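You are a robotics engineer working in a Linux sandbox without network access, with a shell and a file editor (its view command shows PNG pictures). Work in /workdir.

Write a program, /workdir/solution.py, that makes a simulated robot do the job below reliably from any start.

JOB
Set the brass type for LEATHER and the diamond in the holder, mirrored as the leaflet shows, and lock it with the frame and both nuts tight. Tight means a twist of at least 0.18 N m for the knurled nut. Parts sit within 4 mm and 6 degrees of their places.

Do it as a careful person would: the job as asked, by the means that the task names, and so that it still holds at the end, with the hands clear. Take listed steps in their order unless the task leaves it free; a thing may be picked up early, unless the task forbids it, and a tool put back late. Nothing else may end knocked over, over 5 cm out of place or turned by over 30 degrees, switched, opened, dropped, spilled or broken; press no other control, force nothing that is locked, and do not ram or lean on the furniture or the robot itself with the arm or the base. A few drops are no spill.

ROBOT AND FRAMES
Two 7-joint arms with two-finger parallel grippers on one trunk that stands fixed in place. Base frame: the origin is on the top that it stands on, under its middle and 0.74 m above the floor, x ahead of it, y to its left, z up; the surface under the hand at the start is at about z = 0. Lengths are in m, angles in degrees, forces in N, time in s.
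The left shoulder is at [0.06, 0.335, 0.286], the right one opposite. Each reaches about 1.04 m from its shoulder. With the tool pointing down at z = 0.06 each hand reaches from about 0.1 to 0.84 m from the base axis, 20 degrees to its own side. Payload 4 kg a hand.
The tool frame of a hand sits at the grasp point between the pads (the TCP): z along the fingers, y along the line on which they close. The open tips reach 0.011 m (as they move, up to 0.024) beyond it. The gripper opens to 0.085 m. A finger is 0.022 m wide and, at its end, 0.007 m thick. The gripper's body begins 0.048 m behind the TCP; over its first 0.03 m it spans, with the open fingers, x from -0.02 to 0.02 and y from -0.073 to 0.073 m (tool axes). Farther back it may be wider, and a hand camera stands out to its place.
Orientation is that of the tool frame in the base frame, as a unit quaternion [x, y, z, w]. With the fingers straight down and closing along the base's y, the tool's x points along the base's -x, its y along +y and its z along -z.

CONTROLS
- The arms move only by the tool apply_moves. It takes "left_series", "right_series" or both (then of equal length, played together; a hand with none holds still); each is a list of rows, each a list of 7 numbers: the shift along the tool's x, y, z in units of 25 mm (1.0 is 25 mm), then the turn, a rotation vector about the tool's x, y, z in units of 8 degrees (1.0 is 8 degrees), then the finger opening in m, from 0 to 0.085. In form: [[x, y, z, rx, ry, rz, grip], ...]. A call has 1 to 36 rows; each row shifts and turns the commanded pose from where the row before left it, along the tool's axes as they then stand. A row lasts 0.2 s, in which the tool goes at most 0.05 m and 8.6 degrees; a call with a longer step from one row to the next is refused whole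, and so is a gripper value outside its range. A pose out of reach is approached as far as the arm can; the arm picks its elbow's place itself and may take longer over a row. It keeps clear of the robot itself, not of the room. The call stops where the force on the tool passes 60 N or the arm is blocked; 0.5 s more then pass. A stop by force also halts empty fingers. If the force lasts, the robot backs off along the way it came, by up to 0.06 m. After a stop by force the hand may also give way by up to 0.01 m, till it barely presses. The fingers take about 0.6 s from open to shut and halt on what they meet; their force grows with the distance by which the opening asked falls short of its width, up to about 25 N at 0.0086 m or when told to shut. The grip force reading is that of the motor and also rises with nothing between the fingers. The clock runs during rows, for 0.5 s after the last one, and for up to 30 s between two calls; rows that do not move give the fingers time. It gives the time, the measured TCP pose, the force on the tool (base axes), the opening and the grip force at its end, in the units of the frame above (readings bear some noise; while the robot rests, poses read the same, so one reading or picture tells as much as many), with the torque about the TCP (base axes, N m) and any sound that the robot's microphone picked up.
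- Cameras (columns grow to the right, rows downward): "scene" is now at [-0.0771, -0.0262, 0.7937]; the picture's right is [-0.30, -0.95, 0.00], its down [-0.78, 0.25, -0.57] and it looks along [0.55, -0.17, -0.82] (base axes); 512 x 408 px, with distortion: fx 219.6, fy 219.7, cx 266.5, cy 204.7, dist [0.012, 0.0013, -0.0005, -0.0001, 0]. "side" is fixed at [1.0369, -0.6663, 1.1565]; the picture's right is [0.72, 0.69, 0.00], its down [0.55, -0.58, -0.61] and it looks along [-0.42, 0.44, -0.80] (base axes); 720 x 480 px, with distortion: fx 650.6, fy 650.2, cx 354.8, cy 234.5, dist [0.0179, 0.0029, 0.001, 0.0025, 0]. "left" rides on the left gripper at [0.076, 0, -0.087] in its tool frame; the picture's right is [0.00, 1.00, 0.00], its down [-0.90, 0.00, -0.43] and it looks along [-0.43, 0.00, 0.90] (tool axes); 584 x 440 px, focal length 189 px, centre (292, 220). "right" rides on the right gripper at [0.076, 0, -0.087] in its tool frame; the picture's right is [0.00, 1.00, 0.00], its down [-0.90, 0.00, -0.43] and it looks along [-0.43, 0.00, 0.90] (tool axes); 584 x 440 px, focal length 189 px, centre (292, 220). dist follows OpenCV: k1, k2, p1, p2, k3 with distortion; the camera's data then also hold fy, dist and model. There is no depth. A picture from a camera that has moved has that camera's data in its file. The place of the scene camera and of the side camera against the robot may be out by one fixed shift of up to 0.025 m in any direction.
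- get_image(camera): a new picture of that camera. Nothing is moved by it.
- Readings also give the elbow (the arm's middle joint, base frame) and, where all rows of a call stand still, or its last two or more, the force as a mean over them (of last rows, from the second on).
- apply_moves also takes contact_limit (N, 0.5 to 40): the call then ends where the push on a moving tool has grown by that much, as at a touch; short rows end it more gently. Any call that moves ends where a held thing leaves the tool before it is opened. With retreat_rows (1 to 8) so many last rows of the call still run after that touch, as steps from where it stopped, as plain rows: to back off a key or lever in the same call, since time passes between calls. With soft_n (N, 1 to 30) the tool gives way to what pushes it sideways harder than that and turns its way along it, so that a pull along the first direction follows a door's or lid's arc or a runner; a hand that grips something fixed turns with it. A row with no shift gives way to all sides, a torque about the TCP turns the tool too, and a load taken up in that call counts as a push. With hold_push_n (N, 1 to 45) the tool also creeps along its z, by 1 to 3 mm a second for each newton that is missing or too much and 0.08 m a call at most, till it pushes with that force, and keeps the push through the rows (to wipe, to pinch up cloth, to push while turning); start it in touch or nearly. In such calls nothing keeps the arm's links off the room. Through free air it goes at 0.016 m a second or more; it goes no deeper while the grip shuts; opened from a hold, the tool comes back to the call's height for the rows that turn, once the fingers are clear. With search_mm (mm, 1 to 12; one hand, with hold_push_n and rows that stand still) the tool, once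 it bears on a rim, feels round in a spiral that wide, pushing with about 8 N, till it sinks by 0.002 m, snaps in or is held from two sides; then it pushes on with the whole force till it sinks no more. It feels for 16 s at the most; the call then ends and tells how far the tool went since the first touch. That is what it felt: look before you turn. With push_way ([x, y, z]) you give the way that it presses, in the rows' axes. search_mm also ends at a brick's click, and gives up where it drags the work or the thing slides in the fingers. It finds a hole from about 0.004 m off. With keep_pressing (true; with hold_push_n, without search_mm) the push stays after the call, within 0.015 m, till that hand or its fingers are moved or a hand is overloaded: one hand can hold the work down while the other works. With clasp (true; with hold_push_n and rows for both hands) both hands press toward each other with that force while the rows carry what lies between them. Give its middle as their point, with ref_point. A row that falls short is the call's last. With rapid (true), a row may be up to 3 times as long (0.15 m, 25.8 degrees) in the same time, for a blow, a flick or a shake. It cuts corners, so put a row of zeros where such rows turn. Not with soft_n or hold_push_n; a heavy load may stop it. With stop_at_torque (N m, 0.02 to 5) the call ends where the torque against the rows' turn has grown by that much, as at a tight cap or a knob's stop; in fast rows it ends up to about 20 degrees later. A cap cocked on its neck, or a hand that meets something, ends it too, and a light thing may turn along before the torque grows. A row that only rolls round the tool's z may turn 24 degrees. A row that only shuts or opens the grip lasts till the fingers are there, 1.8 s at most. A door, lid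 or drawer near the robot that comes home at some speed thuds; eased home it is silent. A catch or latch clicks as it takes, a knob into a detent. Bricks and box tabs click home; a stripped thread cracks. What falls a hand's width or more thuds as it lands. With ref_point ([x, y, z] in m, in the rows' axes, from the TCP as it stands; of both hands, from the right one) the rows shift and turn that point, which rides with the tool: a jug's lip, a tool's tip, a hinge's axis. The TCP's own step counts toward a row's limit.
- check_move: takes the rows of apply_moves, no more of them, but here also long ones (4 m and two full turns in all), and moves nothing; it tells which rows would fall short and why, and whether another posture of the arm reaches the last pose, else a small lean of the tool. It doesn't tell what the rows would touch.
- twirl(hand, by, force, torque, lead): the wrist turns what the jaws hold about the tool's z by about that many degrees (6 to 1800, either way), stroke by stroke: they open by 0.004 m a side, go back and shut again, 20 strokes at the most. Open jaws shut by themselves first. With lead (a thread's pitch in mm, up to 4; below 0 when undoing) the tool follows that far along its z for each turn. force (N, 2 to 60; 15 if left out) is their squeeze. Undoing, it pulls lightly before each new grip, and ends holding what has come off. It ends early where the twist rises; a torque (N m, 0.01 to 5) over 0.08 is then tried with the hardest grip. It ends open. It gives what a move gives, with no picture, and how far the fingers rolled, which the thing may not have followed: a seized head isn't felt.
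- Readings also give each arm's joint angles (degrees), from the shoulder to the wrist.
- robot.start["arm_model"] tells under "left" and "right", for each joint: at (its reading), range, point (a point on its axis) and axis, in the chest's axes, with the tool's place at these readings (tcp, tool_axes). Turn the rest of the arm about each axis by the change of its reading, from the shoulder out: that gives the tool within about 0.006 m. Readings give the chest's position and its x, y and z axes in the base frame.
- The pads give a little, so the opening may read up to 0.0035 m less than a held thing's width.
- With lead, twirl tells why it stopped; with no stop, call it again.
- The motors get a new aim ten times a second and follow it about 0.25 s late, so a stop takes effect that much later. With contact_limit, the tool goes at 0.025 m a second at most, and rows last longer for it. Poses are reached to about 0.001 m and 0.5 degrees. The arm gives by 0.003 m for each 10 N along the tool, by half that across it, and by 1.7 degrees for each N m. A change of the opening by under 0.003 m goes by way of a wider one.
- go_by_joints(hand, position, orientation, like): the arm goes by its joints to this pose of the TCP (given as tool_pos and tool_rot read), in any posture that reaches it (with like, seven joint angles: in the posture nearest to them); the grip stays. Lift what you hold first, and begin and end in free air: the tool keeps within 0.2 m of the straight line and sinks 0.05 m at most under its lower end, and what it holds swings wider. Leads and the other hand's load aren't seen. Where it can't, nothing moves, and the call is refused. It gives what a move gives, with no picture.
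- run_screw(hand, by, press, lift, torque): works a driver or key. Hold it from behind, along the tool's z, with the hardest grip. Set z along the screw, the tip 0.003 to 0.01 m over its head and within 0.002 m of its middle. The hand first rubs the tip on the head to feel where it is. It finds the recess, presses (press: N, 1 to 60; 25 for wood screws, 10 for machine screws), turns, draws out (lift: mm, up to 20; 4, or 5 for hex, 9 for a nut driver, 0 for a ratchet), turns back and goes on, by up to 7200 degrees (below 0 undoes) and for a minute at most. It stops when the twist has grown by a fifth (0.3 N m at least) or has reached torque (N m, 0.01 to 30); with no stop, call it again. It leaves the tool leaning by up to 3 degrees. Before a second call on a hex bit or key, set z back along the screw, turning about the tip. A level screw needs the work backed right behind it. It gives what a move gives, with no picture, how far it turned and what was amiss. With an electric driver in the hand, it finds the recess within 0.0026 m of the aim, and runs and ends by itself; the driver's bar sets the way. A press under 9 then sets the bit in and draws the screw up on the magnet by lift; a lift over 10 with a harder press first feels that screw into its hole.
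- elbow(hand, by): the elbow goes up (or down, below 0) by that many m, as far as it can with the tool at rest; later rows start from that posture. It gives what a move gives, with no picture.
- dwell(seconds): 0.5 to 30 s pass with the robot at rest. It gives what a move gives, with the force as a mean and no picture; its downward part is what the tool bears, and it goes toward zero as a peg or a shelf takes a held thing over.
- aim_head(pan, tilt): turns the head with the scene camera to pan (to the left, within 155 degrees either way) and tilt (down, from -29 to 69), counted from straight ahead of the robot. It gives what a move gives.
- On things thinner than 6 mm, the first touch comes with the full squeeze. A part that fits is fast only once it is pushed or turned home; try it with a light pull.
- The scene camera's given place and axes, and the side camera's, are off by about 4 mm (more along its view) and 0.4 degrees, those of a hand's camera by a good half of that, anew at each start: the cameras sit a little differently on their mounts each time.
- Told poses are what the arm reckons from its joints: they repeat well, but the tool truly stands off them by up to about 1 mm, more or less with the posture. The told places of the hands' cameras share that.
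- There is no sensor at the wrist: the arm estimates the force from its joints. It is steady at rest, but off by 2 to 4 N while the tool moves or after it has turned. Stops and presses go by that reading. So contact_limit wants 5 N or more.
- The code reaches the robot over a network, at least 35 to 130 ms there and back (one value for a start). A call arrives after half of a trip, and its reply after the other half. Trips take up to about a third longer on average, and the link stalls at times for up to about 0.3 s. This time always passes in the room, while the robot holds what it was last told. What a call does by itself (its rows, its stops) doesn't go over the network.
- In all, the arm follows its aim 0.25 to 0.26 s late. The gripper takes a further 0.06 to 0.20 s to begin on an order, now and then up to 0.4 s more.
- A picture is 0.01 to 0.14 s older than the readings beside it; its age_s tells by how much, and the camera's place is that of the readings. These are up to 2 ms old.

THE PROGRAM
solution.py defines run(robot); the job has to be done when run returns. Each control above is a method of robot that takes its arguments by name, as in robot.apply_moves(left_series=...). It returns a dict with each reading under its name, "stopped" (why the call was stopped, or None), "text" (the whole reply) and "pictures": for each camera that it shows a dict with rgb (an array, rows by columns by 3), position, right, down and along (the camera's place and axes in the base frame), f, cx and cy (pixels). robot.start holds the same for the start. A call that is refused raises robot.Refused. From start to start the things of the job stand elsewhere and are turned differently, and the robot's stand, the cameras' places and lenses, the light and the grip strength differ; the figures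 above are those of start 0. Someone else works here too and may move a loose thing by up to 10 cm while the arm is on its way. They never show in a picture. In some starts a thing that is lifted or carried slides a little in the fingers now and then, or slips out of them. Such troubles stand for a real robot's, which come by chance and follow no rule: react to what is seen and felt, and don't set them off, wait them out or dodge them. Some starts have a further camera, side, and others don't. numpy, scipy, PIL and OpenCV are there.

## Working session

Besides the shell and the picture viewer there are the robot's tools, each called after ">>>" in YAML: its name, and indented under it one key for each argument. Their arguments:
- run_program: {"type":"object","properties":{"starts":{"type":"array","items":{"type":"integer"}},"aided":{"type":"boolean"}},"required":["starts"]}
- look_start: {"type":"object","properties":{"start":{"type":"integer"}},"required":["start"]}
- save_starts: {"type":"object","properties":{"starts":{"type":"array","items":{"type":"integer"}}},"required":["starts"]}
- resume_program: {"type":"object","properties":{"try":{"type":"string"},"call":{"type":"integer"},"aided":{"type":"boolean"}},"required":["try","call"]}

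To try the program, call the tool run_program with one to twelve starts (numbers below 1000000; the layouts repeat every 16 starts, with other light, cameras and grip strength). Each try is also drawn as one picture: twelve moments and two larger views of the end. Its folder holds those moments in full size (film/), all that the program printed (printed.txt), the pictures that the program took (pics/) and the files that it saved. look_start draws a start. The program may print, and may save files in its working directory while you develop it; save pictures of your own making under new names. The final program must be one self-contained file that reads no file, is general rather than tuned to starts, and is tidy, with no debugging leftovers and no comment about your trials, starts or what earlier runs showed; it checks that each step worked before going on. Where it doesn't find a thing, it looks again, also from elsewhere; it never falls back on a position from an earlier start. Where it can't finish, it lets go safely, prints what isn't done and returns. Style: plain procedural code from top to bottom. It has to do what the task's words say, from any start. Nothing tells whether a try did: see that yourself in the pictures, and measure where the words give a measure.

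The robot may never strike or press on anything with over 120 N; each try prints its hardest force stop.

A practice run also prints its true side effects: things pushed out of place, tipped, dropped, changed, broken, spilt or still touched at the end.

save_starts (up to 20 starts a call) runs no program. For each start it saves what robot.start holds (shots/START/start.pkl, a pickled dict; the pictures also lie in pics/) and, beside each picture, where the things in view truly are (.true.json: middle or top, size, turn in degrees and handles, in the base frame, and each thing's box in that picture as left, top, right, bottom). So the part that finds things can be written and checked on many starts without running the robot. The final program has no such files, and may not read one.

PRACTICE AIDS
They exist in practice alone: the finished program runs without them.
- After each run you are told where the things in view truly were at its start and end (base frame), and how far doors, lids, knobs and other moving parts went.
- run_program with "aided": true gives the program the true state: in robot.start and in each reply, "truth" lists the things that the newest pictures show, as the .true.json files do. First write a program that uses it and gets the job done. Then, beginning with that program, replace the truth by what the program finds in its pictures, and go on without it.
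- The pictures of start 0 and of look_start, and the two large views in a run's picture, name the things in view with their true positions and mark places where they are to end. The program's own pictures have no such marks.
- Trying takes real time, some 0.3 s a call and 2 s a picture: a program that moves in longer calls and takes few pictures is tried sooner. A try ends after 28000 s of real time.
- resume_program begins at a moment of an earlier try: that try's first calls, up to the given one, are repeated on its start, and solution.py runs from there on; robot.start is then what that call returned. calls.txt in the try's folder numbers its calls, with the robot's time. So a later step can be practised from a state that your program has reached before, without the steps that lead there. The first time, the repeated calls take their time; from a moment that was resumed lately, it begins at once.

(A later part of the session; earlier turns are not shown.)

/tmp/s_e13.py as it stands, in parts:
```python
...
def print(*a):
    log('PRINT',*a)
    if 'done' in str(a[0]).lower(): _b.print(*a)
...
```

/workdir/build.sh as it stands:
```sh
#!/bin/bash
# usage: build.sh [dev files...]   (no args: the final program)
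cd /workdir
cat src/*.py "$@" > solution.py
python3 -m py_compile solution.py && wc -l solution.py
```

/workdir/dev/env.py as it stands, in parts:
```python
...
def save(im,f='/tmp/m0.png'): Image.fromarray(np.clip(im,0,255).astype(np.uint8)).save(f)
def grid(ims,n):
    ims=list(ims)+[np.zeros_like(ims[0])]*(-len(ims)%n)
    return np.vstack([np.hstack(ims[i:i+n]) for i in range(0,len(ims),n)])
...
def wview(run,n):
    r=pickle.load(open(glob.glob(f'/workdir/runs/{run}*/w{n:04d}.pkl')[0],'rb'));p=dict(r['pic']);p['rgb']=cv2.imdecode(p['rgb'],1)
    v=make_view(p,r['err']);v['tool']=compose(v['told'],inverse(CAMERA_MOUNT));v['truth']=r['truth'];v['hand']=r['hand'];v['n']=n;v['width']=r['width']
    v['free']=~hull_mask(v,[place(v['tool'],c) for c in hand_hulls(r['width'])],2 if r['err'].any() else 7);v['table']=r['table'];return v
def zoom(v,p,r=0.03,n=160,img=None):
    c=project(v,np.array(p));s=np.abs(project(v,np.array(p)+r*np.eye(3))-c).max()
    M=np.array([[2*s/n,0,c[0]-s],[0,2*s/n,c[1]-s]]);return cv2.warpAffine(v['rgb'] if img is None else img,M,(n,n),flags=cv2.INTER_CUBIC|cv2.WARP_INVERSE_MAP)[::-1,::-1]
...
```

>>> run_program:
  starts: [87,88,89,90,91,92,93,94,95,96,97,98]
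  aided: true

```text
start 87: the program ran to its end; ended at 2210 s after 1111 calls; force stops 0; side effects: none; picture: runs/030_start87/film.png
truly, at the start (base frame, m): letter l type middle [0.237, -0.189, 0.012], turned -169.0 degrees; letter e type middle [0.474, 0.063, 0.012], turned 69.0 degrees; letter a type middle [0.146, 0.123, 0.01], turned -122.0 degrees; letter t type middle [0.5, -0.138, 0.012], turned -80.0 degrees; letter h type middle [0.387, -0.256, 0.012], turned 35.0 degrees; letter e type middle [0.197, 0.034, 0.021], turned -92.0 degrees; letter r type middle [0.316, 0.235, 0.012], turned -40.0 degrees; diamond type middle [0.402, 0.045, 0.012], turned -84.0 degrees; locking frame middle [0.805, -0.077, 0.024], turned 75.0 degrees; knurled nut middle [0.644, 0.099, 0.012], turned -107.0 degrees; knurled nut middle [0.614, -0.142, 0.012], turned -113.0 degrees; leaflet middle [0.577, 0.273, 0.133], turned 1.0 degrees; type board middle [0.206, 0.004, 0.005], turned -4.0 degrees; letter n type middle [0.175, -0.057, 0.021], turned -6.0 degrees; letter f type middle [0.128, 0.009, 0.021], turned 1.0 degrees
truly, at the end (base frame, m): letter l type middle [0.562, -0.042, 0.036], turned 0.0 degrees; letter e type middle [0.547, -0.043, 0.036], turned 0.0 degrees; letter a type middle [0.529, -0.043, 0.036], turned 0.0 degrees; letter t type middle [0.51, -0.042, 0.036], turned 0.0 degrees; letter h type middle [0.492, -0.042, 0.036], turned 0.0 degrees; letter e type middle [0.475, -0.043, 0.036], turned 0.0 degrees; letter r type middle [0.455, -0.042, 0.036], turned 0.0 degrees; diamond type middle [0.438, -0.043, 0.036], turned 0.0 degrees; locking frame middle [0.501, -0.042, 0.035], turned 0.0 degrees; knurled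 nut middle [0.605, -0.042, 0.048], turned -175.0 degrees; knurled nut middle [0.395, -0.042, 0.048], turned -89.0 degrees
Done: the type is set and locked.

start 88: the program ran to its end; ended at 906 s after 522 calls; force stops 0; side effects: none; picture: runs/030_start88/film.png
truly, at the start (base frame, m): letter l type middle [0.028, -0.182, 0.012], turned 43.0 degrees; letter e type middle [0.257, 0.114, 0.012], turned -46.0 degrees; letter a type middle [0.137, -0.244, 0.012], turned 175.0 degrees; letter t type middle [0.391, -0.104, 0.012], turned 96.0 degrees; letter h type middle [0.096, -0.17, 0.012], turned -75.0 degrees; letter e type middle [0.328, -0.071, 0.012], turned -1.0 degrees; letter r type middle [0.141, 0.121, 0.012], turned -118.0 degrees; diamond type middle [0.202, -0.219, 0.012], turned -76.0 degrees; locking frame middle [0.574, -0.467, 0.024], turned 67.0 degrees; knurled nut middle [0.678, -0.262, 0.012], turned 145.0 degrees; knurled nut middle [0.718, -0.446, 0.021], turned 31.0 degrees; leaflet middle [0.534, 0.032, 0.133], turned -58.0 degrees; frame rest middle [0.611, -0.483, 0.011], turned -23.0 degrees; type board middle [0.204, -0.008, 0.005], turned -45.0 degrees
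truly, at the end (base frame, m): letter l type middle [0.431, -0.279, 0.04], turned -26.0 degrees; letter e type middle [0.257, 0.114, 0.012], turned -46.0 degrees; letter a type middle [0.137, -0.244, 0.012], turned 175.0 degrees; letter t type middle [0.391, -0.104, 0.012], turned 96.0 degrees; letter h type middle [0.096, -0.17, 0.012], turned -75.0 degrees; letter e type middle [0.328, -0.071, 0.012], turned -1.0 degrees; letter r type middle [0.141, 0.121, 0.012], turned -118.0 degrees; diamond type middle [0.202, -0.219, 0.012], turned -76.0 degrees; locking frame middle [0.574, -0.467, 0.024], turned 67.0 degrees; knurled nut middle [0.678, -0.262, 0.012], turned 145.0 degrees; knurled nut middle [0.718, -0.446, 0.021], turned 31.0 degrees
Not done: setting the letter L, setting the letter E, setting the letter A, setting the letter T, setting the letter H, setting the letter E, setting the letter R, setting the diamond, setting the frame, setting the nut, setting the nut

start 89: the program ran to its end; ended at 921 s after 558 calls; force stops 0; side effects: none; picture: runs/030_start89/film.png
truly, at the start (base frame, m): letter l type middle [0.328, -0.073, 0.008], turned 45.0 degrees; letter e type middle [0.435, 0.052, 0.012], turned -101.0 degrees; letter a type middle [0.193, 0.125, 0.012], turned 55.0 degrees; letter t type middle [0.363, 0.087, 0.012], turned -35.0 degrees; letter h type middle [0.098, -0.132, 0.021], turned 133.0 degrees; letter e type middle [0.381, -0.128, 0.012], turned -125.0 degrees; letter r type middle [0.479, -0.158, 0.012], turned 89.0 degrees; diamond type middle [0.476, 0.104, 0.012], turned 84.0 degrees; locking frame middle [0.805, -0.057, 0.024], turned 80.0 degrees; knurled nut middle [0.696, -0.053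, 0.012], turned 95.0 degrees; knurled nut middle [0.886, -0.243, 0.012], turned -39.0 degrees; leaflet middle [0.479, 0.255, 0.133], turned 2.0 degrees; type board middle [0.196, -0.05, 0.005], turned -1.0 degrees; letter n type middle [0.168, -0.111, 0.021], turned -3.0 degrees; letter f type middle [0.118, -0.048, 0.021], turned 4.0 degrees
truly, at the end (base frame, m): letter l type middle [0.558, -0.043, 0.04], turned -8.0 degrees; letter e type middle [0.435, 0.052, 0.012], turned -101.0 degrees; letter a type middle [0.193, 0.125, 0.012], turned 55.0 degrees; letter t type middle [0.363, 0.087, 0.012], turned -35.0 degrees; letter h type middle [0.098, -0.132, 0.021], turned 133.0 degrees; letter e type middle [0.381, -0.128, 0.012], turned -125.0 degrees; letter r type middle [0.479, -0.158, 0.012], turned 89.0 degrees; diamond type middle [0.476, 0.104, 0.012], turned 84.0 degrees; locking frame middle [0.805, -0.057, 0.024], turned 80.0 degrees; knurled nut middle [0.696, -0.053, 0.012], turned 95.0 degrees; knurled nut middle [0.886, -0.243, 0.012], turned -39.0 degrees
Not done: setting the letter L, setting the letter E, setting the letter A, setting the letter T, setting the letter H, setting the letter E, setting the letter R, setting the diamond, setting the frame, setting the nut, setting the nut

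start 90: the program ran to its end; ended at 1347 s after 564 calls; force stops 0; side effects: none; picture: runs/030_start90/film.png
truly, at the start (base frame, m): letter l type middle [0.449, 0.161, 0.012], turned -102.0 degrees; letter e type middle [0.745, 0.453, 0.021], turned -67.0 degrees; letter a type middle [0.51, 0.498, 0.012], turned 3.0 degrees; letter t type middle [0.595, 0.238, 0.012], turned 106.0 degrees; letter h type middle [0.533, 0.206, 0.012], turned -87.0 degrees; letter e type middle [0.47, 0.631, 0.012], turned -52.0 degrees; letter r type middle [0.382, 0.431, 0.012], turned 23.0 degrees; diamond type middle [0.305, 0.319, 0.012], turned 43.0 degrees; locking frame middle [0.263, 0.036, 0.024], turned -39.0 degrees; knurled nut middle [0.083, -0.076, 0.012], turned -169.0 degrees; knurled nut middle [0.111, 0.127, 0.012], turned 19.0 degrees; frame rest middle [0.238, 0.005, 0.011], turned -129.0 degrees; letter n type middle [0.63, 0.49, 0.021], turned -133.0 degrees; leaflet middle [0.686, 0.11, 0.133], turned -141.0 degrees; letter f type middle [0.711, 0.488, 0.021], turned -126.0 degrees; type board middle [0.66, 0.429, 0.005], turned -131.0 degrees
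truly, at the end (base frame, m): letter l type middle [0.35, 0.198, 0.036], turned -135.0 degrees; letter e type middle [0.412, 0.259, 0.036], turned -135.0 degrees; letter a type middle [0.375, 0.221, 0.036], turned -135.0 degrees; letter t type middle [0.388, 0.234, 0.036], turned -135.0 degrees; letter h type middle [0.4, 0.247, 0.036], turned -135.0 degrees; letter e type middle [0.362, 0.208, 0.036], turned -135.0 degrees; letter r type middle [0.426, 0.273, 0.036], turned -135.0 degrees; diamond type middle [0.439, 0.285, 0.036], turned 45.0 degrees; locking frame middle [0.395, 0.241, 0.035], turned 45.0 degrees; knurled nut middle [0.469, 0.316, 0.048], turned -157.0 degrees; knurled nut middle [0.32, 0.168, 0.048], turned -35.0 degrees
Done: the type is set and locked.

start 91: the program ran to its end; ended at 1990 s after 931 calls; force stops 0; side effects: none; picture: runs/030_start91/film.png
truly, at the start (base frame, m): letter l type middle [0.583, 0.035, 0.012], turned 88.0 degrees; letter e type middle [0.598, 0.137, 0.012], turned -148.0 degrees; letter a type middle [0.101, 0.11, 0.01], turned -74.0 degrees; letter t type middle [0.356, -0.112, 0.012], turned -81.0 degrees; letter h type middle [0.08, -0.237, 0.012], turned -146.0 degrees; letter e type middle [0.488, 0.132, 0.012], turned 155.0 degrees; letter r type middle [0.266, 0.208, 0.012], turned 24.0 degrees; diamond type middle [0.275, -0.124, 0.006], turned -68.0 degrees; locking frame middle [0.807, -0.006, 0.024], turned 74.0 degrees; knurled nut middle [0.665, 0.136, 0.012], turned -103.0 degrees; knurled nut middle [0.908, -0.061, 0.021], turned -146.0 degrees; leaflet middle [0.57, 0.316, 0.133], turned 3.0 degrees; letter n type middle [0.169, -0.07, 0.021], turned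 -1.0 degrees; type board middle [0.194, -0.007, 0.005], turned 1.0 degrees
truly, at the end (base frame, m): letter l type middle [0.562, -0.042, 0.036], turned 0.0 degrees; letter e type middle [0.547, -0.042, 0.036], turned 0.0 degrees; letter a type middle [0.529, -0.042, 0.036], turned 0.0 degrees; letter t type middle [0.51, -0.042, 0.036], turned 0.0 degrees; letter h type middle [0.492, -0.042, 0.036], turned 180.0 degrees; letter e type middle [0.474, -0.042, 0.036], turned 0.0 degrees; letter r type middle [0.455, -0.042, 0.036], turned 0.0 degrees; diamond type middle [0.438, -0.042, 0.036], turned -179.0 degrees; locking frame middle [0.501, -0.041, 0.035], turned 0.0 degrees; knurled nut middle [0.395, -0.042, 0.048], turned -167.0 degrees; knurled nut middle [0.605, -0.042, 0.048], turned 16.0 degrees
Done: the type is set and locked.

start 92: the program ran to its end; ended at 2562 s after 1271 calls; force stops 0; side effects: none; picture: runs/030_start92/film.png
truly, at the start (base frame, m): letter l type middle [0.208, 0.036, 0.021], turned -49.0 degrees; letter e type middle [0.464, -0.126, 0.012], turned -57.0 degrees; letter a type middle [0.486, 0.071, 0.012], turned 35.0 degrees; letter t type middle [0.435, 0.091, 0.012], turned 107.0 degrees; letter h type middle [0.387, 0.079, 0.012], turned -11.0 degrees; letter e type middle [0.194, 0.237, 0.012], turned 179.0 degrees; letter r type middle [0.402, -0.153, 0.012], turned 60.0 degrees; diamond type middle [0.085, -0.232, 0.012], turned -83.0 degrees; locking frame middle [0.796, -0.038, 0.024], turned 64.0 degrees; knurled nut middle [0.629, 0.073, 0.012], turned 111.0 degrees; knurled nut middle [0.939, -0.027, 0.021], turned -129.0 degrees; leaflet middle [0.584, 0.268, 0.133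], turned 2.0 degrees; type board middle [0.187, -0.03, 0.005], turned 1.0 degrees; letter n type middle [0.162, -0.092, 0.021], turned -1.0 degrees
truly, at the end (base frame, m): letter l type middle [0.562, -0.041, 0.036], turned 0.0 degrees; letter e type middle [0.475, -0.041, 0.036], turned 0.0 degrees; letter a type middle [0.529, -0.042, 0.036], turned 0.0 degrees; letter t type middle [0.51, -0.042, 0.036], turned 0.0 degrees; letter h type middle [0.492, -0.041, 0.036], turned 0.0 degrees; letter e type middle [0.547, -0.041, 0.036], turned 0.0 degrees; letter r type middle [0.456, -0.042, 0.036], turned 0.0 degrees; diamond type middle [0.438, -0.042, 0.036], turned 180.0 degrees; locking frame middle [0.499, -0.041, 0.035], turned 0.0 degrees; knurled nut middle [0.395, -0.042, 0.048], turned 81.0 degrees; knurled nut middle [0.605, -0.042, 0.048], turned 52.0 degrees
Done: the type is set and locked.

start 93: the program ran to its end; ended at 1355 s after 589 calls; force stops 0; side effects: none; picture: runs/030_start93/film.png
truly, at the start (base frame, m): letter l type middle [0.349, 0.068, 0.012], turned 174.0 degrees; letter e type middle [0.102, 0.071, 0.021], turned 35.0 degrees; letter a type middle [0.226, 0.18, 0.012], turned 106.0 degrees; letter t type middle [0.39, -0.149, 0.012], turned 113.0 degrees; letter h type middle [0.296, 0.066, 0.021], turned -155.0 degrees; letter e type middle [0.414, 0.038, 0.012], turned -50.0 degrees; letter r type middle [0.166, -0.142, 0.012], turned -18.0 degrees; diamond type middle [0.252, -0.176, 0.012], turned -99.0 degrees; locking frame middle [0.758, -0.024, 0.024], turned 88.0 degrees; knurled nut middle [0.486, 0.076, 0.012], turned -6.0 degrees; knurled nut middle [0.625, -0.151,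 0.012], turned -37.0 degrees; leaflet middle [0.48, 0.306, 0.133], turned 2.0 degrees; letter n type middle [0.174, -0.074, 0.021], turned -2.0 degrees; type board middle [0.2, -0.012, 0.005], turned 0.0 degrees
truly, at the end (base frame, m): letter l type middle [0.563, -0.042, 0.036], turned 0.0 degrees; letter e type middle [0.547, -0.043, 0.036], turned 0.0 degrees; letter a type middle [0.529, -0.042, 0.036], turned 0.0 degrees; letter t type middle [0.51, -0.042, 0.036], turned 0.0 degrees; letter h type middle [0.492, -0.042, 0.036], turned -180.0 degrees; letter e type middle [0.475, -0.042, 0.036], turned 0.0 degrees; letter r type middle [0.456, -0.043, 0.036], turned 0.0 degrees; diamond type middle [0.44, -0.042, 0.036], turned -180.0 degrees; locking frame middle [0.5, -0.042, 0.035], turned -180.0 degrees; knurled nut middle [0.395, -0.042, 0.048], turned -37.0 degrees; knurled nut middle [0.605, -0.042, 0.048], turned -30.0 degrees
Done: the type is set and locked.

start 94: the program ran to its end; ended at 1772 s after 840 calls; force stops 0; side effects: none; picture: runs/030_start94/film.png
truly, at the start (base frame, m): letter l type middle [0.21, 0.151, 0.012], turned -32.0 degrees; letter e type middle [0.21, -0.224, 0.012], turned 90.0 degrees; letter a type middle [0.386, 0.101, 0.012], turned -14.0 degrees; letter t type middle [0.367, 0.037, 0.012], turned -1.0 degrees; letter h type middle [0.301, -0.012, 0.021], turned 118.0 degrees; letter e type middle [0.158, 0.017, 0.021], turned -62.0 degrees; letter r type middle [0.507, 0.087, 0.012], turned -63.0 degrees; diamond type middle [0.463, 0.075, 0.012], turned 85.0 degrees; locking frame middle [0.773, 0.04, 0.024], turned 78.0 degrees; knurled nut middle [0.624, -0.182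, 0.012], turned -126.0 degrees; knurled nut middle [0.56, -0.132, 0.012], turned 141.0 degrees; leaflet middle [0.436, 0.291, 0.133], turned 2.0 degrees; letter n type middle [0.174, -0.074, 0.021], turned -2.0 degrees; type board middle [0.2, -0.012, 0.005], turned 0.0 degrees
truly, at the end (base frame, m): letter l type middle [0.562, -0.042, 0.036], turned 0.0 degrees; letter e type middle [0.547, -0.042, 0.036], turned 0.0 degrees; letter a type middle [0.529, -0.042, 0.036], turned 0.0 degrees; letter t type middle [0.509, -0.042, 0.036], turned 0.0 degrees; letter h type middle [0.491, -0.042, 0.036], turned 180.0 degrees; letter e type middle [0.474, -0.042, 0.036], turned 0.0 degrees; letter r type middle [0.455, -0.042, 0.036], turned 0.0 degrees; diamond type middle [0.439, -0.042, 0.036], turned 0.0 degrees; locking frame middle [0.501, -0.042, 0.035], turned 0.0 degrees; knurled nut middle [0.605, -0.042, 0.048], turned 100.0 degrees; knurled nut middle [0.395, -0.042, 0.048], turned 122.0 degrees
Done: the type is set and locked.

start 95: the program ran to its end; ended at 1621 s after 721 calls; force stops 0; side effects: none; picture: runs/030_start95/film.png
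truly, at the start (base frame, m): letter l type middle [0.458, -0.037, 0.012], turned 162.0 degrees; letter e type middle [0.41, 0.129, 0.012], turned -113.0 degrees; letter a type middle [0.533, -0.177, 0.012], turned -52.0 degrees; letter t type middle [0.364, -0.339, 0.012], turned -162.0 degrees; letter h type middle [0.153, -0.158, 0.012], turned -65.0 degrees; letter e type middle [0.015, 0.098, 0.012], turned -21.0 degrees; letter r type middle [0.323, 0.063, 0.012], turned 70.0 degrees; diamond type middle [0.359, -0.078, 0.012], turned -143.0 degrees; locking frame middle [0.609, -0.377, 0.024], turned 51.0 degrees; knurled nut middle [0.751, -0.548, 0.012], turned 157.0 degrees; knurled nut middle [0.533, -0.389, 0.021], turned -155.0 degrees; leaflet middle [0.623, -0.011, 0.133], turned -42.0 degrees; frame rest middle [0.641, -0.402, 0.011], turned -39.0 degrees; type board middle [0.204, -0.008, 0.005], turned -45.0 degrees
truly, at the end (base frame, m): letter l type middle [0.439, -0.286, 0.036], turned -45.0 degrees; letter e type middle [0.377, -0.223, 0.036], turned -45.0 degrees; letter a type middle [0.415, -0.262, 0.036], turned -45.0 degrees; letter t type middle [0.402, -0.249, 0.036], turned -45.0 degrees; letter h type middle [0.389, -0.236, 0.036], turned -44.0 degrees; letter e type middle [0.428, -0.275, 0.036], turned -45.0 degrees; letter r type middle [0.364, -0.21, 0.036], turned -45.0 degrees; diamond type middle [0.352, -0.198, 0.036], turned 135.0 degrees; locking frame middle [0.395, -0.241, 0.035], turned 135.0 degrees; knurled nut middle [0.32, -0.168, 0.048], turned -74.0 degrees; knurled nut middle [0.469, -0.316, 0.048], turned -136.0 degrees
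Done: the type is set and locked.

start 96: the program ran to its end; ended at 1439 s after 628 calls; force stops 0; side effects: none; picture: runs/030_start96/film.png
truly, at the start (base frame, m): letter l type middle [0.457, 0.032, 0.012], turned -116.0 degrees; letter e type middle [0.267, -0.296, 0.012], turned -114.0 degrees; letter a type middle [0.164, 0.033, 0.021], turned -6.0 degrees; letter t type middle [0.472, -0.179, 0.012], turned 156.0 degrees; letter h type middle [0.49, -0.122, 0.012], turned -7.0 degrees; letter e type middle [0.228, 0.167, 0.012], turned -50.0 degrees; letter r type middle [0.316, -0.138, 0.012], turned -178.0 degrees; diamond type middle [0.389, 0.099, 0.012], turned 61.0 degrees; locking frame middle [0.806, -0.092, 0.024], turned 98.0 degrees; knurled nut middle [0.665, 0.058, 0.012], turned 111.0 degrees; knurled nut middle [0.903, 0.013, 0.021], turned 6.0 degrees; leaflet middle [0.618, 0.264, 0.133], turned -7.0 degrees; type board middle [0.2, -0.012, 0.005], turned 0.0 degrees; letter n type middle [0.174, -0.074, 0.021], turned -2.0 degrees; letter f type middle [0.122, -0.012, 0.021], turned 5.0 degrees
truly, at the end (base frame, m): letter l type middle [0.562, -0.042, 0.036], turned 0.0 degrees; letter e type middle [0.547, -0.042, 0.036], turned 0.0 degrees; letter a type middle [0.529, -0.042, 0.036], turned 0.0 degrees; letter t type middle [0.51, -0.042, 0.036], turned 0.0 degrees; letter h type middle [0.492, -0.042, 0.036], turned 0.0 degrees; letter e type middle [0.474, -0.042, 0.036], turned 0.0 degrees; letter r type middle [0.455, -0.042, 0.036], turned 0.0 degrees; diamond type middle [0.438, -0.042, 0.036], turned 180.0 degrees; locking frame middle [0.5, -0.043, 0.035], turned -180.0 degrees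; knurled nut middle [0.395, -0.042, 0.048], turned 81.0 degrees; knurled nut middle [0.605, -0.042, 0.048], turned 73.0 degrees
Done: the type is set and locked.

start 97: the program ran to its end; ended at 1598 s after 850 calls; force stops 0; side effects: none; picture: runs/030_start97/film.png
truly, at the start (base frame, m): letter l type middle [0.303, -0.009, 0.021], turned 22.0 degrees; letter e type middle [0.126, -0.105, 0.021], turned -82.0 degrees; letter a type middle [0.551, 0.053, 0.012], turned 99.0 degrees; letter t type middle [0.12, 0.102, 0.012], turned -89.0 degrees; letter h type middle [0.347, -0.106, 0.012], turned -73.0 degrees; letter e type middle [0.52, -0.188, 0.012], turned 54.0 degrees; letter r type middle [0.551, -0.133, 0.012], turned 77.0 degrees; diamond type middle [0.421, 0.07, 0.012], turned 121.0 degrees; locking frame middle [0.735, 0.045, 0.024], turned 82.0 degrees; knurled nut middle [0.786, -0.02, 0.021], turned -151.0 degrees; knurled nut middle [0.949, -0.108, 0.012], turned 107.0 degrees; leaflet middle [0.48, 0.316, 0.133], turned -2.0 degrees; letter n type middle [0.177, -0.112, 0.021], turned -1.0 degrees; type board middle [0.203, -0.05, 0.005], turned 1.0 degrees; letter f type middle [0.125, -0.05, 0.021], turned 6.0 degrees
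truly, at the end (base frame, m): letter l type middle [0.562, -0.042, 0.036], turned 0.0 degrees; letter e type middle [0.475, -0.042, 0.036], turned 0.0 degrees; letter a type middle [0.529, -0.042, 0.036], turned 0.0 degrees; letter t type middle [0.51, -0.042, 0.036], turned 0.0 degrees; letter h type middle [0.492, -0.042, 0.036], turned 0.0 degrees; letter e type middle [0.547, -0.042, 0.036], turned 0.0 degrees; letter r type middle [0.456, -0.042, 0.036], turned 0.0 degrees; diamond type middle [0.438, -0.042, 0.036], turned 180.0 degrees; locking frame middle [0.501, -0.041, 0.035], turned -180.0 degrees; knurled nut middle [0.395, -0.042, 0.048], turned -133.0 degrees; knurled nut middle [1.04, -0.123, 0.012], turned 105.0 degrees
Not done: setting the nut

start 98: the program ran to its end; ended at 1488 s after 618 calls; force stops 0; side effects: none; picture: runs/030_start98/film.png
truly, at the start (base frame, m): letter l type middle [0.01, -0.125, 0.012], turned -74.0 degrees; letter e type middle [0.412, 0.099, 0.012], turned 151.0 degrees; letter a type middle [0.176, 0.213, 0.012], turned -110.0 degrees; letter t type middle [0.16, -0.198, 0.012], turned -95.0 degrees; letter h type middle [0.217, 0.134, 0.012], turned -167.0 degrees; letter e type middle [0.175, 0.034, 0.021], turned 156.0 degrees; letter r type middle [0.09, 0.032, 0.021], turned -105.0 degrees; diamond type middle [0.506, 0.122, 0.012], turned 97.0 degrees; locking frame middle [0.802, -0.08, 0.024], turned 101.0 degrees; knurled nut middle [0.558, 0.158, 0.012], turned 17.0 degrees; knurled nut middle [0.559, 0.08, 0.012], turned -144.0 degrees; leaflet middle [0.49, 0.311, 0.133], turned 2.0 degrees; letter n type middle [0.169, -0.082, 0.021], turned 0.0 degrees; type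 board middle [0.193, -0.019, 0.005], turned 2.0 degrees
truly, at the end (base frame, m): letter l type middle [0.562, -0.043, 0.036], turned 0.0 degrees; letter e type middle [0.547, -0.042, 0.036], turned 0.0 degrees; letter a type middle [0.529, -0.042, 0.036], turned 0.0 degrees; letter t type middle [0.51, -0.042, 0.036], turned 0.0 degrees; letter h type middle [0.492, -0.042, 0.036], turned 180.0 degrees; letter e type middle [0.475, -0.042, 0.036], turned 0.0 degrees; letter r type middle [0.456, -0.042, 0.036], turned 0.0 degrees; diamond type middle [0.439, -0.042, 0.036], turned 179.0 degrees; locking frame middle [0.501, -0.043, 0.035], turned 180.0 degrees; knurled nut middle [0.605, -0.042, 0.048], turned 10.0 degrees; knurled nut middle [0.395, -0.042, 0.048], turned -171.0 degrees
Done: the type is set and locked.
```

```bash
cd /workdir; ./build.sh
```

```text
1715 solution.py
```

```bash
cd /workdir; for s in 88 89; do echo == $s; grep -n -A24 "CHAOS" runs/030_start$s/log.txt | cut -c1-215 | head -34; done
```

```text
== 88
28:299 CHAOS drop L start [464 -165 90]
29-300 PRINT The letter L slipped out of the fingers.
30-300 LOOK AGAIN L [464 -166 70.5]
31-316 recognise (176 178 180) [457 -174 15.5] ((L 0.081 0 -61 1) (F 0.223 0 -63 1) (F 0.261 0 119 1)) (L off [0.2 -0.8 0] -61 0) cpu 1.5
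32-316 BRING FAILED
33-316 check_line 0
34-316 == plan L [467 -170 12] skip 0 (right seat lean 0 to [438 -285 36]) cpu 0.0328
35-321 sighted 183 L  [-0.9 0.2 0 0 0 0.3] 0.0829 (L off [0.5 -1.7 0] -61 0)
36:334 CHAOS drop L end [435 -281 115]
37-335 PRINT The letter L slipped out of the fingers.
38-335 LOOK AGAIN L [443 -253 89]
39-350 recognise (202 204 206) [436 -271 38.6] ((L 0.305 0.024 -27 1) (L 0.31 0.024 -28 1) (T 0.357 0.01 153 1)) (L off [3.6 1.6 4] -26 25) cpu 11.7
40-350 BRING FAILED
41-350 check_line 0
42-350 search True
43-396 survey (208 210 212 214 216 218 220 222) ([254 117] [143 124] [148 48] [385 -96] [325 -65] [141 -33] [97 -160] [135 -240] [198 -216] [430 -281] [678 -263] [717 -443])
44-407 fit_frame (224 226 228) (([0.575 -0.463 0.0235] [0.423 -0.906 0 0.906 0.423 0 0 0 1])) [574 -466 23.5] 66.4 tilt 0 1 (frame off [-0.4 -0.8 0.5] 67 0) cpu 0.93
45-407 find_frame 228 (([574 -466 23.5] 66.4 0 (frame off [-0.4 -0.8 0.5] 67 0))) cpu 2.46
46-418 recognise (230 232 234) [430 -281 38.6] ((L 0.309 0.024 -24 1) (D 0.356 0.024 167 -0.2) (D 0.356 0.024 -13 -0.2)) (L off [3.5 1.3 4] -26 25) cpu 11.6
47-436 recognise (236 238 240) [385 -96.4 15.5] ((T 0.088 0 97 1) (T 0.185 0 -84 1) (L 0.243 0 -82 1)) (T off [-0.2 -0.7 0] 96 0) cpu 1.48
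48-445 recognise (242 244 246) [325 -65.2 15.5] ((E 0.077 0 -1 1) (L 0.142 0 0 1) (F 0.161 0 -3 1)) (E off [-0.5 0 0] -1 0) cpu 1.5
49-453 recognise (248 250 252) [254 117 15.5] ((E 0.083 0 -45 1) (F 0.148 0 -50 1) (F 0.155 0 -54 1)) (E off [-0.1 -0.2 0] -46 0) cpu 1.68
50-470 recognise (254 256 258) [143 124 15.5] ((R 0.083 0 -118 1) (H 0.168 0 64 1) (H 0.168 0 -116 1)) (R off [0.4 -0.1 0] -118 0) cpu 1.51
51-479 recognise (260 262 264) [148 48.3 15.5] ((F 0.068 0.009 -40 1) (T 0.25 0.009 -39 1) (T 0.31 0.009 140 1)) (F off [-0.2 0 0] -40 0) cpu 1.57
52-486 recognise (266 268 270) [141 -33.1 15.5] ((N 0.041 0.009 133 1) (N 0.041 0.009 -47 1) (L 0.401 0.009 -42 1)) (N off [-0.2 -0.4 0] -47 0) cpu 1.57
53-495 recognise (272 274 276) [198 -216 15.5] ((D 0.126 0 103 1) (D 0.126 0 -77 1) (E 0.288 0 -129 1)) (D off [0 0.3 0] -76 0) cpu 1.48
54-503 recognise (278 280 282) [96.7 -160 15.5] ((H 0.097 0 104 1) (H 0.097 0 -76 1) (L 0.219 0 -160 1)) (H off [1.2 0.2 0] -75 0) cpu 1.43
55-511 recognise (284 286 288) [135 -240 15.5] ((A 0.08 0 175 1) (A 0.157 0 -67 1) (D 0.263 0 124 1)) (A off [0.6 0.6 0] 175 0) cpu 1.46
56-523 recognise (292 294 296) [678 -263 15.5] ((nut 0.05 0 -2 1) (nut 0.126 0 70 0) (nut 0.13 0 -132 0)) (nut off [-0.1 -0.6 0.5] 145 0) cpu 2.14
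57-532 recognise (298 300 302) [578 -385 15.5] () (frame off [-3.9 -81.8 8.5] 67 0) cpu 0.0321
58-540 recognise (304 306 308) [717 -443 15.5] ((nut 0.035 0.009 -8 1) (nut 0.127 0.009 166 0) (nut 0.137 0.009 -9 0)) (nut off [0.4 -1.2 0.5] 31 0) cpu 2.37
59-549 recognise (310 312 314) [575 -536 15.5] () (frame off [-1 68.9 8.5] 67 0) cpu 0.0347
60-549 search True
== 89
28:282 CHAOS drop L start [621 -198 89.5]
29-283 PRINT The letter L slipped out of the fingers.
30-283 LOOK AGAIN L [621 -199 70.1]
31-298 recognise (175 177 179) [614 -203 15.5] ((L 0.071 0 -104 1) (F 0.204 0 -104 1) (E 0.306 0 165 1)) (L off [-0.4 0.8 0] -104 0) cpu 1.66
32-311 recognise (181 183 185) [788 15.2 15.5] () (frame off [17.4 -72.2 8.5] 80 0) cpu 0.031
33-311 BRING FAILED
34-311 check_line 0
35-311 == plan L [620 -203 12] skip 0 (right seat lean 0 to [561 -42.2 36]) cpu 0.0264
36-319 sighted 188 L  [-0.5 0.2 0 0 0 -1.2] 0.0602 (L off [-0.7 0.4 0] -104 0)
37:336 CHAOS drop L end [556 -42.6 113]
38-336 PRINT The letter L slipped out of the fingers.
39-336 LOOK AGAIN L [572 -82.6 88]
40-350 recognise (207 209 211) [557 -48.2 38.6] ((D 0.284 0.024 -12 -0.2) (D 0.284 0.024 168 -0.2) (D 0.298 0.024 168 -1)) (L off [0.1 4.9 4.6] -8 24) cpu 11.4
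41-369 recognise (213 215 217) [320 19.5 15.5] () (T off [42.7 67.5 -3.5] -35 0) cpu 0.0359
42-377 recognise (219 221 223) [319 -35.1 15.5] () (E off [62.3 -92.9 -3.5] -125 0) cpu 0.0314
43-377 BRING FAILED
44-377 check_line 0
45-377 search True
46-401 survey (225 227 229 231 233 235 237 239) ([190 126] [170 -114] [119 -50] [99 -134] [470 -158] [374 -128] [687 -57] [560 -45] [436 42] [474 95] [360 77] [885 -241] [317 -42])
47-409 fit_frame (241 243 245) (([0.806 -0.0543 0.0235] [0.174 -0.985 0 0.985 0.174 0 0 0 1])) [805 -57.1 23.5] 80.2 tilt 0 1 (frame off [-0.3 0.1 0.5] 80 0) cpu 0.842
48-409 find_frame 245 (([805 -57.1 23.5] 80.2 0 (frame off [-0.3 0.1 0.5] 80 0))) cpu 2.11
49-416 recognise (247 249 251) [687 -56.9 15.5] ((nut 0.027 0 -5 -1) (L 0.154 0 72 0) (nut 0.155 0 -27 0.4)) (nut off [0.4 -0.3 0.5] 95 180) cpu 2.36
50-425 recognise (253 255 257) [560 -44.9 38.6] ((D 0.279 0.024 -20 -1) (D 0.279 0.024 160 -1) (D 0.283 0.024 -15 -0.2)) (L off [-1.2 3.3 5.2] -8 24) cpu 10.4
51-443 recognise (259 261 263) [474 95.2 15.5] ((D 0.11 0 83 1) (D 0.11 0 -97 1) (E 0.343 0 -46 1)) (D off [-0.2 0.2 0] 84 0) cpu 1.48
52-451 recognise (265 267 269) [360 76.8 15.5] ((T 0.065 0 -35 1) (T 0.175 0 147 1) (L 0.3 0 145 1)) (T off [0.7 0.4 0] -35 0) cpu 1.53
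53-459 recognise (271 273 275) [190 126 15.5] ((A 0.076 0 55 1) (A 0.244 0 -65 1) (A 0.252 0 178 1)) (A off [0 0.1 0] 55 0) cpu 1.56
54-474 recognise (277 279 281) [119 -49.8 15.5] ((F 0.079 0.009 4 1) (R 0.413 0.009 -161 1) (E 0.575 0 1 1)) (F off [0 0.8 0] 4 0) cpu 1.74
55-483 recognise (283 285 287) [170 -114 15.5] ((N 0.05 0.009 -4 1) (N 0.05 0.009 176 1) (T 0.278 0.009 121 1)) (N off [-0.1 1.1 0] -3 0) cpu 1.47
56-491 recognise (289 291 293) [99 -134 15.5] ((H 0.113 0.009 132 1) (H 0.113 0.009 -48 1) (T 0.276 0.009 -140 1)) (H off [0.9 0.2 0] 133 0) cpu 1.48
57-501 recognise (297 299 301) [317 -42.4 15.5] () (E off [64.4 -85.6 -3.5] -125 0) cpu 0.0278
58-508 recognise (303 305 307) [374 -128 15.5] ((E 0.103 0 -126 1) (L 0.151 0 -126 1) (F 0.154 0 -126 1)) (E off [0.7 0 0] -125 0) cpu 1.45
59-516 recognise (309 311 313) [470 -158 15.5] ((R 0.091 0 89 1) (H 0.179 0 92 1) (F 0.185 0 89 1)) (R off [0.4 -0.2 0] 89 0) cpu 1.58
60-525 recognise (315 317 319) [436 42.4 15.5] ((E 0.095 0 -101 1) (L 0.152 0 -100 1) (F 0.162 0 -101 1)) (E off [0.5 0.3 0] -101 0) cpu 1.48
61-536 recognise (321 323 325) [885 -241 15.5] ((nut 0.038 0 -1 -1) (D 0.146 0 -132 0) (D 0.146 0 48 0)) (nut off [0 0.2 0.5] -39 180) cpu 1.98
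```

```bash
cd /workdir; grep -E "nut|search|NO VIEW" runs/030_start97/log.txt | cut -c1-200 | tail -32
```

```text
739 search True
786 recognise (484 486 488) [784 -13.6 15.5] ((nut 0.042 0.009 2 1) (nut 0.143 0.009 37 0) (nut 0.153 0.009 -146 0)) (nut off [0.2 -0.8 0.5] -151 0) cpu 2.13
796 recognise (490 492 494) [949 -107 15.5] ((nut 0.046 0 -4 1) (T 0.088 0 174 -1) (T 0.088 0 -6 -1)) (nut off [-1 -1.4 0.5] 107 0) cpu 1.8
811 recognise (498 500 502) [459 -71 38.6] ((nut 0.353 0 11 -1) (nut 0.364 0.043 19 0.4) (nut 0.413 0.048 -7 -1)) (E off [3.4 15.7 24.5] 0 0) cpu 5.35
851 search True
894 recognise (546 548 550) [792 -14 15.5] ((nut 0.02 0.009 -1 1) (nut 0.135 0.009 -1 0) (nut 0.14 0.009 61 0)) (nut off [0.3 -0.5 0.5] -151 0) cpu 1.85
907 recognise (554 556 558) [948 -107 15.5] ((nut 0.096 0 0 1) (nut 0.151 0 136 0) (L 0.153 0 35 -1)) (nut off [-0.2 -1.5 0.5] 107 0) cpu 1.75
1018 == plan nut [786 -19.5 20.5] skip 0 (right move lean 15 to [500 58.5 11.5]) cpu 5.31
1027 sighted 635 nut  [0.4 0.4 0 0 0 0] 0.0288 (nut off [-0.1 -0.8 0.5] -151 0)
1044 CHAOS drop nut end [498 55.9 86.2]
1044 PRINT The nut slipped out of the fingers.
1044 LOOK AGAIN nut [570 37.1 69.8]
1059 recognise (655 657 659) [501 59.2 15.5] ((nut 0.038 0 -2 1) (nut 0.119 0 -166 0) (nut 0.128 0 -148 0)) (nut off [0.4 -0.5 0.5] -105 0) cpu 2.1
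1059 == plan nut [501 58.5 11.5] skip 0 (right seat lean 0 to [395 -41.4 48]) cpu 0.81
1065 sighted 662 nut  [0.2 -0.1 0 0 0 0] 0.05 (nut off [0.3 -0.4 0.5] -105 0)
1302 tighten (nut off [0.1 0.4 0.8] -133 0)
1304 == plan nut [949 -106 11.5] skip 0 (right move lean 50 to [500 -152 11.5]) cpu 4.25
1313 sighted 689 nut  [0.8 -0.2 0 0 0 0] 0.0485 (nut off [-1 -1.4 0.5] 107 0)
1320 LOOK AGAIN nut [950 -107 11.5]
1338 recognise (703 705 707) [1035 -120 15.5] ((nut 0.052 0 5 1) (L 0.081 0 1 -1) (L 0.081 0 -179 -1)) (nut off [-1 -0.6 0.5] 105 0) cpu 1.92
1338 == plan nut [1041 -122 11.5] skip 0 None cpu 1.73
1338 search False
1383 == plan nut [1041 -122 11.5] skip 0 None cpu 1.8
1383 search True
1442 recognise (764 766 768) [1041 -122 15.5] ((nut 0.059 0 -1 1) (L 0.076 0 36 -1) (L 0.076 0 -144 -1)) (nut off [-0.5 -1 0.5] 105 0) cpu 1.79
1442 == plan nut [1040 -122 11.5] skip 0 None cpu 1.68
1442 search True
1511 recognise (801 803 805) [1041 -122 15.5] ((nut 0.058 0 0 1) (L 0.078 0 -156 -1) (L 0.078 0 24 -1)) (nut off [-0.3 -1.1 0.5] 105 0) cpu 1.77
1511 == plan nut [1040 -122 11.5] skip 0 None cpu 1.65
1511 search True
1590 recognise (844 846 848) [1041 -122 15.5] ((nut 0.057 0 -9 1) (L 0.074 0 -147 -1) (L 0.074 0 33 -1)) (nut off [-0.7 -1.1 0.5] 105 0) cpu 1.8
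1598 PRINT Not done: setting the nut
```

```bash
cd /workdir; grep -n -E "CHAOS|PRINT|FAILED|STOPPED|search|NONE|check_line" runs/030_start97/log.txt | cut -c1-150 | head -40; grep -n -A4 "1313 sighted" runs/030_start97/log.txt | cut -c1-200; sed -n 686,700p runs/030_start97/calls.txt; ls runs/030_start97/film
```

```text
4:59 search False
28:275 CHAOS drop E start [127 -102 98.9]
29:276 PRINT The letter E slipped out of the fingers.
32:301 BRING FAILED
33:301 check_line 1
37:334 CHAOS drop E end [544 -42.3 114]
38:335 PRINT The letter E slipped out of the fingers.
41:353 BRING FAILED
42:353 check_line 1
72:558 CHAOS drop L end [492 -228 84.4]
73:558 PRINT The letter L slipped out of the fingers.
77:590 BRING FAILED
78:590 check_line 5
96:678 CHAOS drop D end [444 -46.8 114]
97:679 PRINT The diamond slipped out of the fingers.
99:686 BRING FAILED
100:686 check_line 7
107:692 sighted 422 R seat NONE 0.164 (R off [0.8 -0.5 0] 0 0)
110:699 search False
114:739 search True
124:851 search True
139:976 check_line 8
140:982 sighted 606 L seat NONE 0.0484 (L off [1.3 -0.8 0] 0 0)
156:1044 CHAOS drop nut end [498 55.9 86.2]
157:1044 PRINT The nut slipped out of the fingers.
160:1059 BRING FAILED
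161:1059 check_line 9
178:1338 TAKE FAILED
179:1338 BRING FAILED
180:1338 check_line 10
182:1338 search False
186:1383 search True
192:1442 search True
198:1511 search True
204:1598 PRINT Not done: setting the nut
175:1313 sighted 689 nut  [0.8 -0.2 0 0 0 0] 0.0485 (nut off [-1 -1.4 0.5] 107 0)
176-1320 LOOK AGAIN nut [950 -107 11.5]
177-1338 recognise (703 705 707) [1035 -120 15.5] ((nut 0.052 0 5 1) (L 0.081 0 1 -1) (L 0.081 0 -179 -1)) (nut off [-1 -0.6 0.5] 105 0) cpu 1.92
178-1338 TAKE FAILED
179-1338 BRING FAILED
686 1303.5 s apply_moves
687 1308.7 s apply_moves
688 1313.2 s go_by_joints
689 1313.3 s get_image
690 1314.3 s apply_moves
691 1316.0 s apply_moves
692 1317.6 s apply_moves
693 1318.8 s apply_moves
694 1320.5 s apply_moves
695 1323.3 s go_by_joints
696 1324.5 s apply_moves
697 1324.5 s get_image
698 1326.5 s apply_moves
699 1326.5 s get_image
700 1328.5 s apply_moves
00_0s.png
01_48s.png
02_102s.png
03_165s.png
04_234s.png
05_327s.png
06_514s.png
07_710s.png
08_884s.png
09_1040s.png
10_1388s.png
11_1598s.png
```

```bash
cd /workdir; ./py <<'E'
ims=[]
for run,ns,p in [('030_start88',(202,204,206,230,232,234),(431,-279,40)),('030_start89',(207,209,211,247+6,255,257),(558,-43,40))]:
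    V=[wview(run,n) for n in ns];p=np.array(p)/1000
    print([t for t in V[0]['truth'] if t['name']=='letter l type'])
    ims+=[zoom(v,p,0.03,200) for v in V]
save(grid(ims,6))
E
```

```text
[{'name': 'letter l type', 'centre': [0.431, -0.279, 0.04], 'size': [0.015, 0.025, 0.024], 'yaw': -26.0, 'tilt': 25, 'foot_top_z': [0.023, 0.056]}]
[{'name': 'letter l type', 'centre': [0.558, -0.043, 0.04], 'size': [0.015, 0.025, 0.024], 'yaw': -8.0, 'tilt': 24, 'foot_top_z': [0.024, 0.056]}]
```

View /tmp/m0.png

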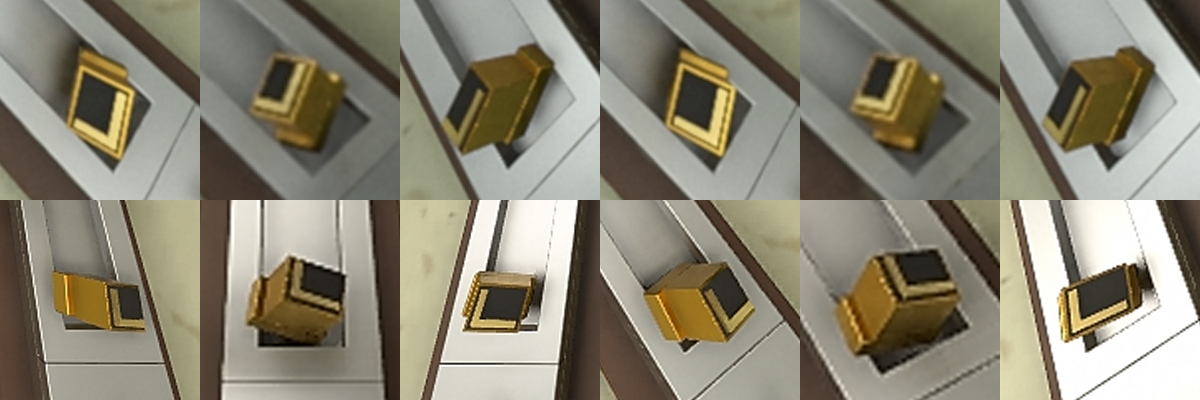

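```bash
cd /workdir; ./py <<'E'
ims=[]
for n in (689,697,699,701):
    v=wview('030_start97',n);ims.append(v['rgb']);print(n,v['tool'][0],[t['centre'] for t in v['truth'] if t['name']=='knurled nut'])
save(grid(ims,2),'/tmp/m1.png')
E
grep -h -E "TAKE FAILED" -B4 runs/02[14]*/log.txt runs/030*/log.txt | grep -E "sighted" | cut -c1-150 | head -30
```

```text
689 [ 0.916 -0.106  0.076] [[0.395, -0.042, 0.048], [0.949, -0.108, 0.012]]
697 [ 0.836 -0.03   0.206] [[0.395, -0.042, 0.048], [1.04, -0.123, 0.012]]
699 [ 0.729 -0.106  0.206] [[0.395, -0.042, 0.048], [1.04, -0.123, 0.012]]
701 [ 0.837 -0.181  0.205] [[0.395, -0.042, 0.048], [1.04, -0.123, 0.012]]
236 sighted 124 L  [-0.7 0.1 0 0 0 -2.1] 0.0699 (L off [-0.6 1.8 0] -102 0)
1202 sighted 750 R  NONE 0.311 (R off [-0.1 1.7 0] -135 0)
1219 sighted 762 R  NONE 0.322 (R off [-0.3 1.6 0] -135 0)
1504 sighted 927 R  NONE 0.305 (R off [0.6 0.9 0] -135 0)
1690 sighted 1031 R  NONE 0.312 (R off [0 0.4 0] -132 0)
308 sighted 182 T  [0 -1.2 -2.8 8.1 0 0] 0.133 (A off [1.4 0.5 1.5] -147 90)
699 sighted 447 frame  [7.9 -0.2 0 0 0 0] 0.494 (E off [-6.3 0.9 -10.8] 0 0)
722 sighted 465 frame  NONE 0.395 (E off [1.2 0.5 -11.7] 0 0)
738 sighted 477 frame  NONE 0.45 (E off [-4.6 0.5 1.5] 0 0)
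440 sighted 253 T  [-0.1 0.3 0 0 0 -0.4] 0.0726 (T off [-0.1 -0.1 0] -162 0)
261 sighted 149 E  [-0.8 0.1 0 0 0 -1.8] 0.0308 (E off [-0.9 -0.2 0] -92 0)
815 sighted 503 L  [0 0 0 0 0 0] 0.151 (T off [-0.4 0.1 0.6] 91 94)
855 sighted 530 T  [0 0 0 0 0 0] 0.106 (T off [-1.4 0.9 0.6] 91 94)
896 sighted 557 T  [0 0 0 0 0 0] 0.104 (T off [-1 0.2 0.6] 88 94)
935 sighted 584 T  [0 0 0 0 0 0] 0.21 (T off [-1.6 1.2 0.6] 86 94)
547 sighted 328 D  NONE 0.705 (L off [-1.2 3.3 5.2] -8 24)
622 sighted 364 nut  NONE 0.344 (T off [-2 -0.9 4.5] 29 19)
662 sighted 386 nut  NONE 0.335 (T off [-1.9 -0.4 4.5] 29 19)
349 sighted 196 E  NONE 0.489 (E off [73.4 -47.5 0] 179 0)
404 sighted 242 E seat [-0.3 -0.3 0 0 0 0.2] 0.0334 (E off [-0.2 0.6 0] 0 0)
414 sighted 247 A  NONE 0.522 (A off [-17 92 0] 106 0)
780 sighted 464 L  [0 0 0 0 0 0] 0.3 (T off [0.4 0.6 1.6] 90 95)
617 sighted 359 nut  NONE 0.41 (E off [0.6 3 3.2] -45 23)
654 sighted 381 nut  NONE 0.552 (E off [0.9 3.2 3.2] -45 23)
691 sighted 403 nut  NONE 0.55 (E off [0.5 2.1 3.9] -45 23)
734 sighted 425 D  NONE 0.204 (E off [0.4 0.3 5.2] -45 23)
782 sighted 447 E  NONE 0.352 (E off [-3.2 -5 4] -45 23)
825 sighted 469 nut  [0 0 0 0 0 0] 0.252 (E off [0.4 2.1 3.9] -45 23)
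1313 sighted 689 nut  [0.8 -0.2 0 0 0 0] 0.0485 (nut off [-1 -1.4 0.5] 107 0)
```

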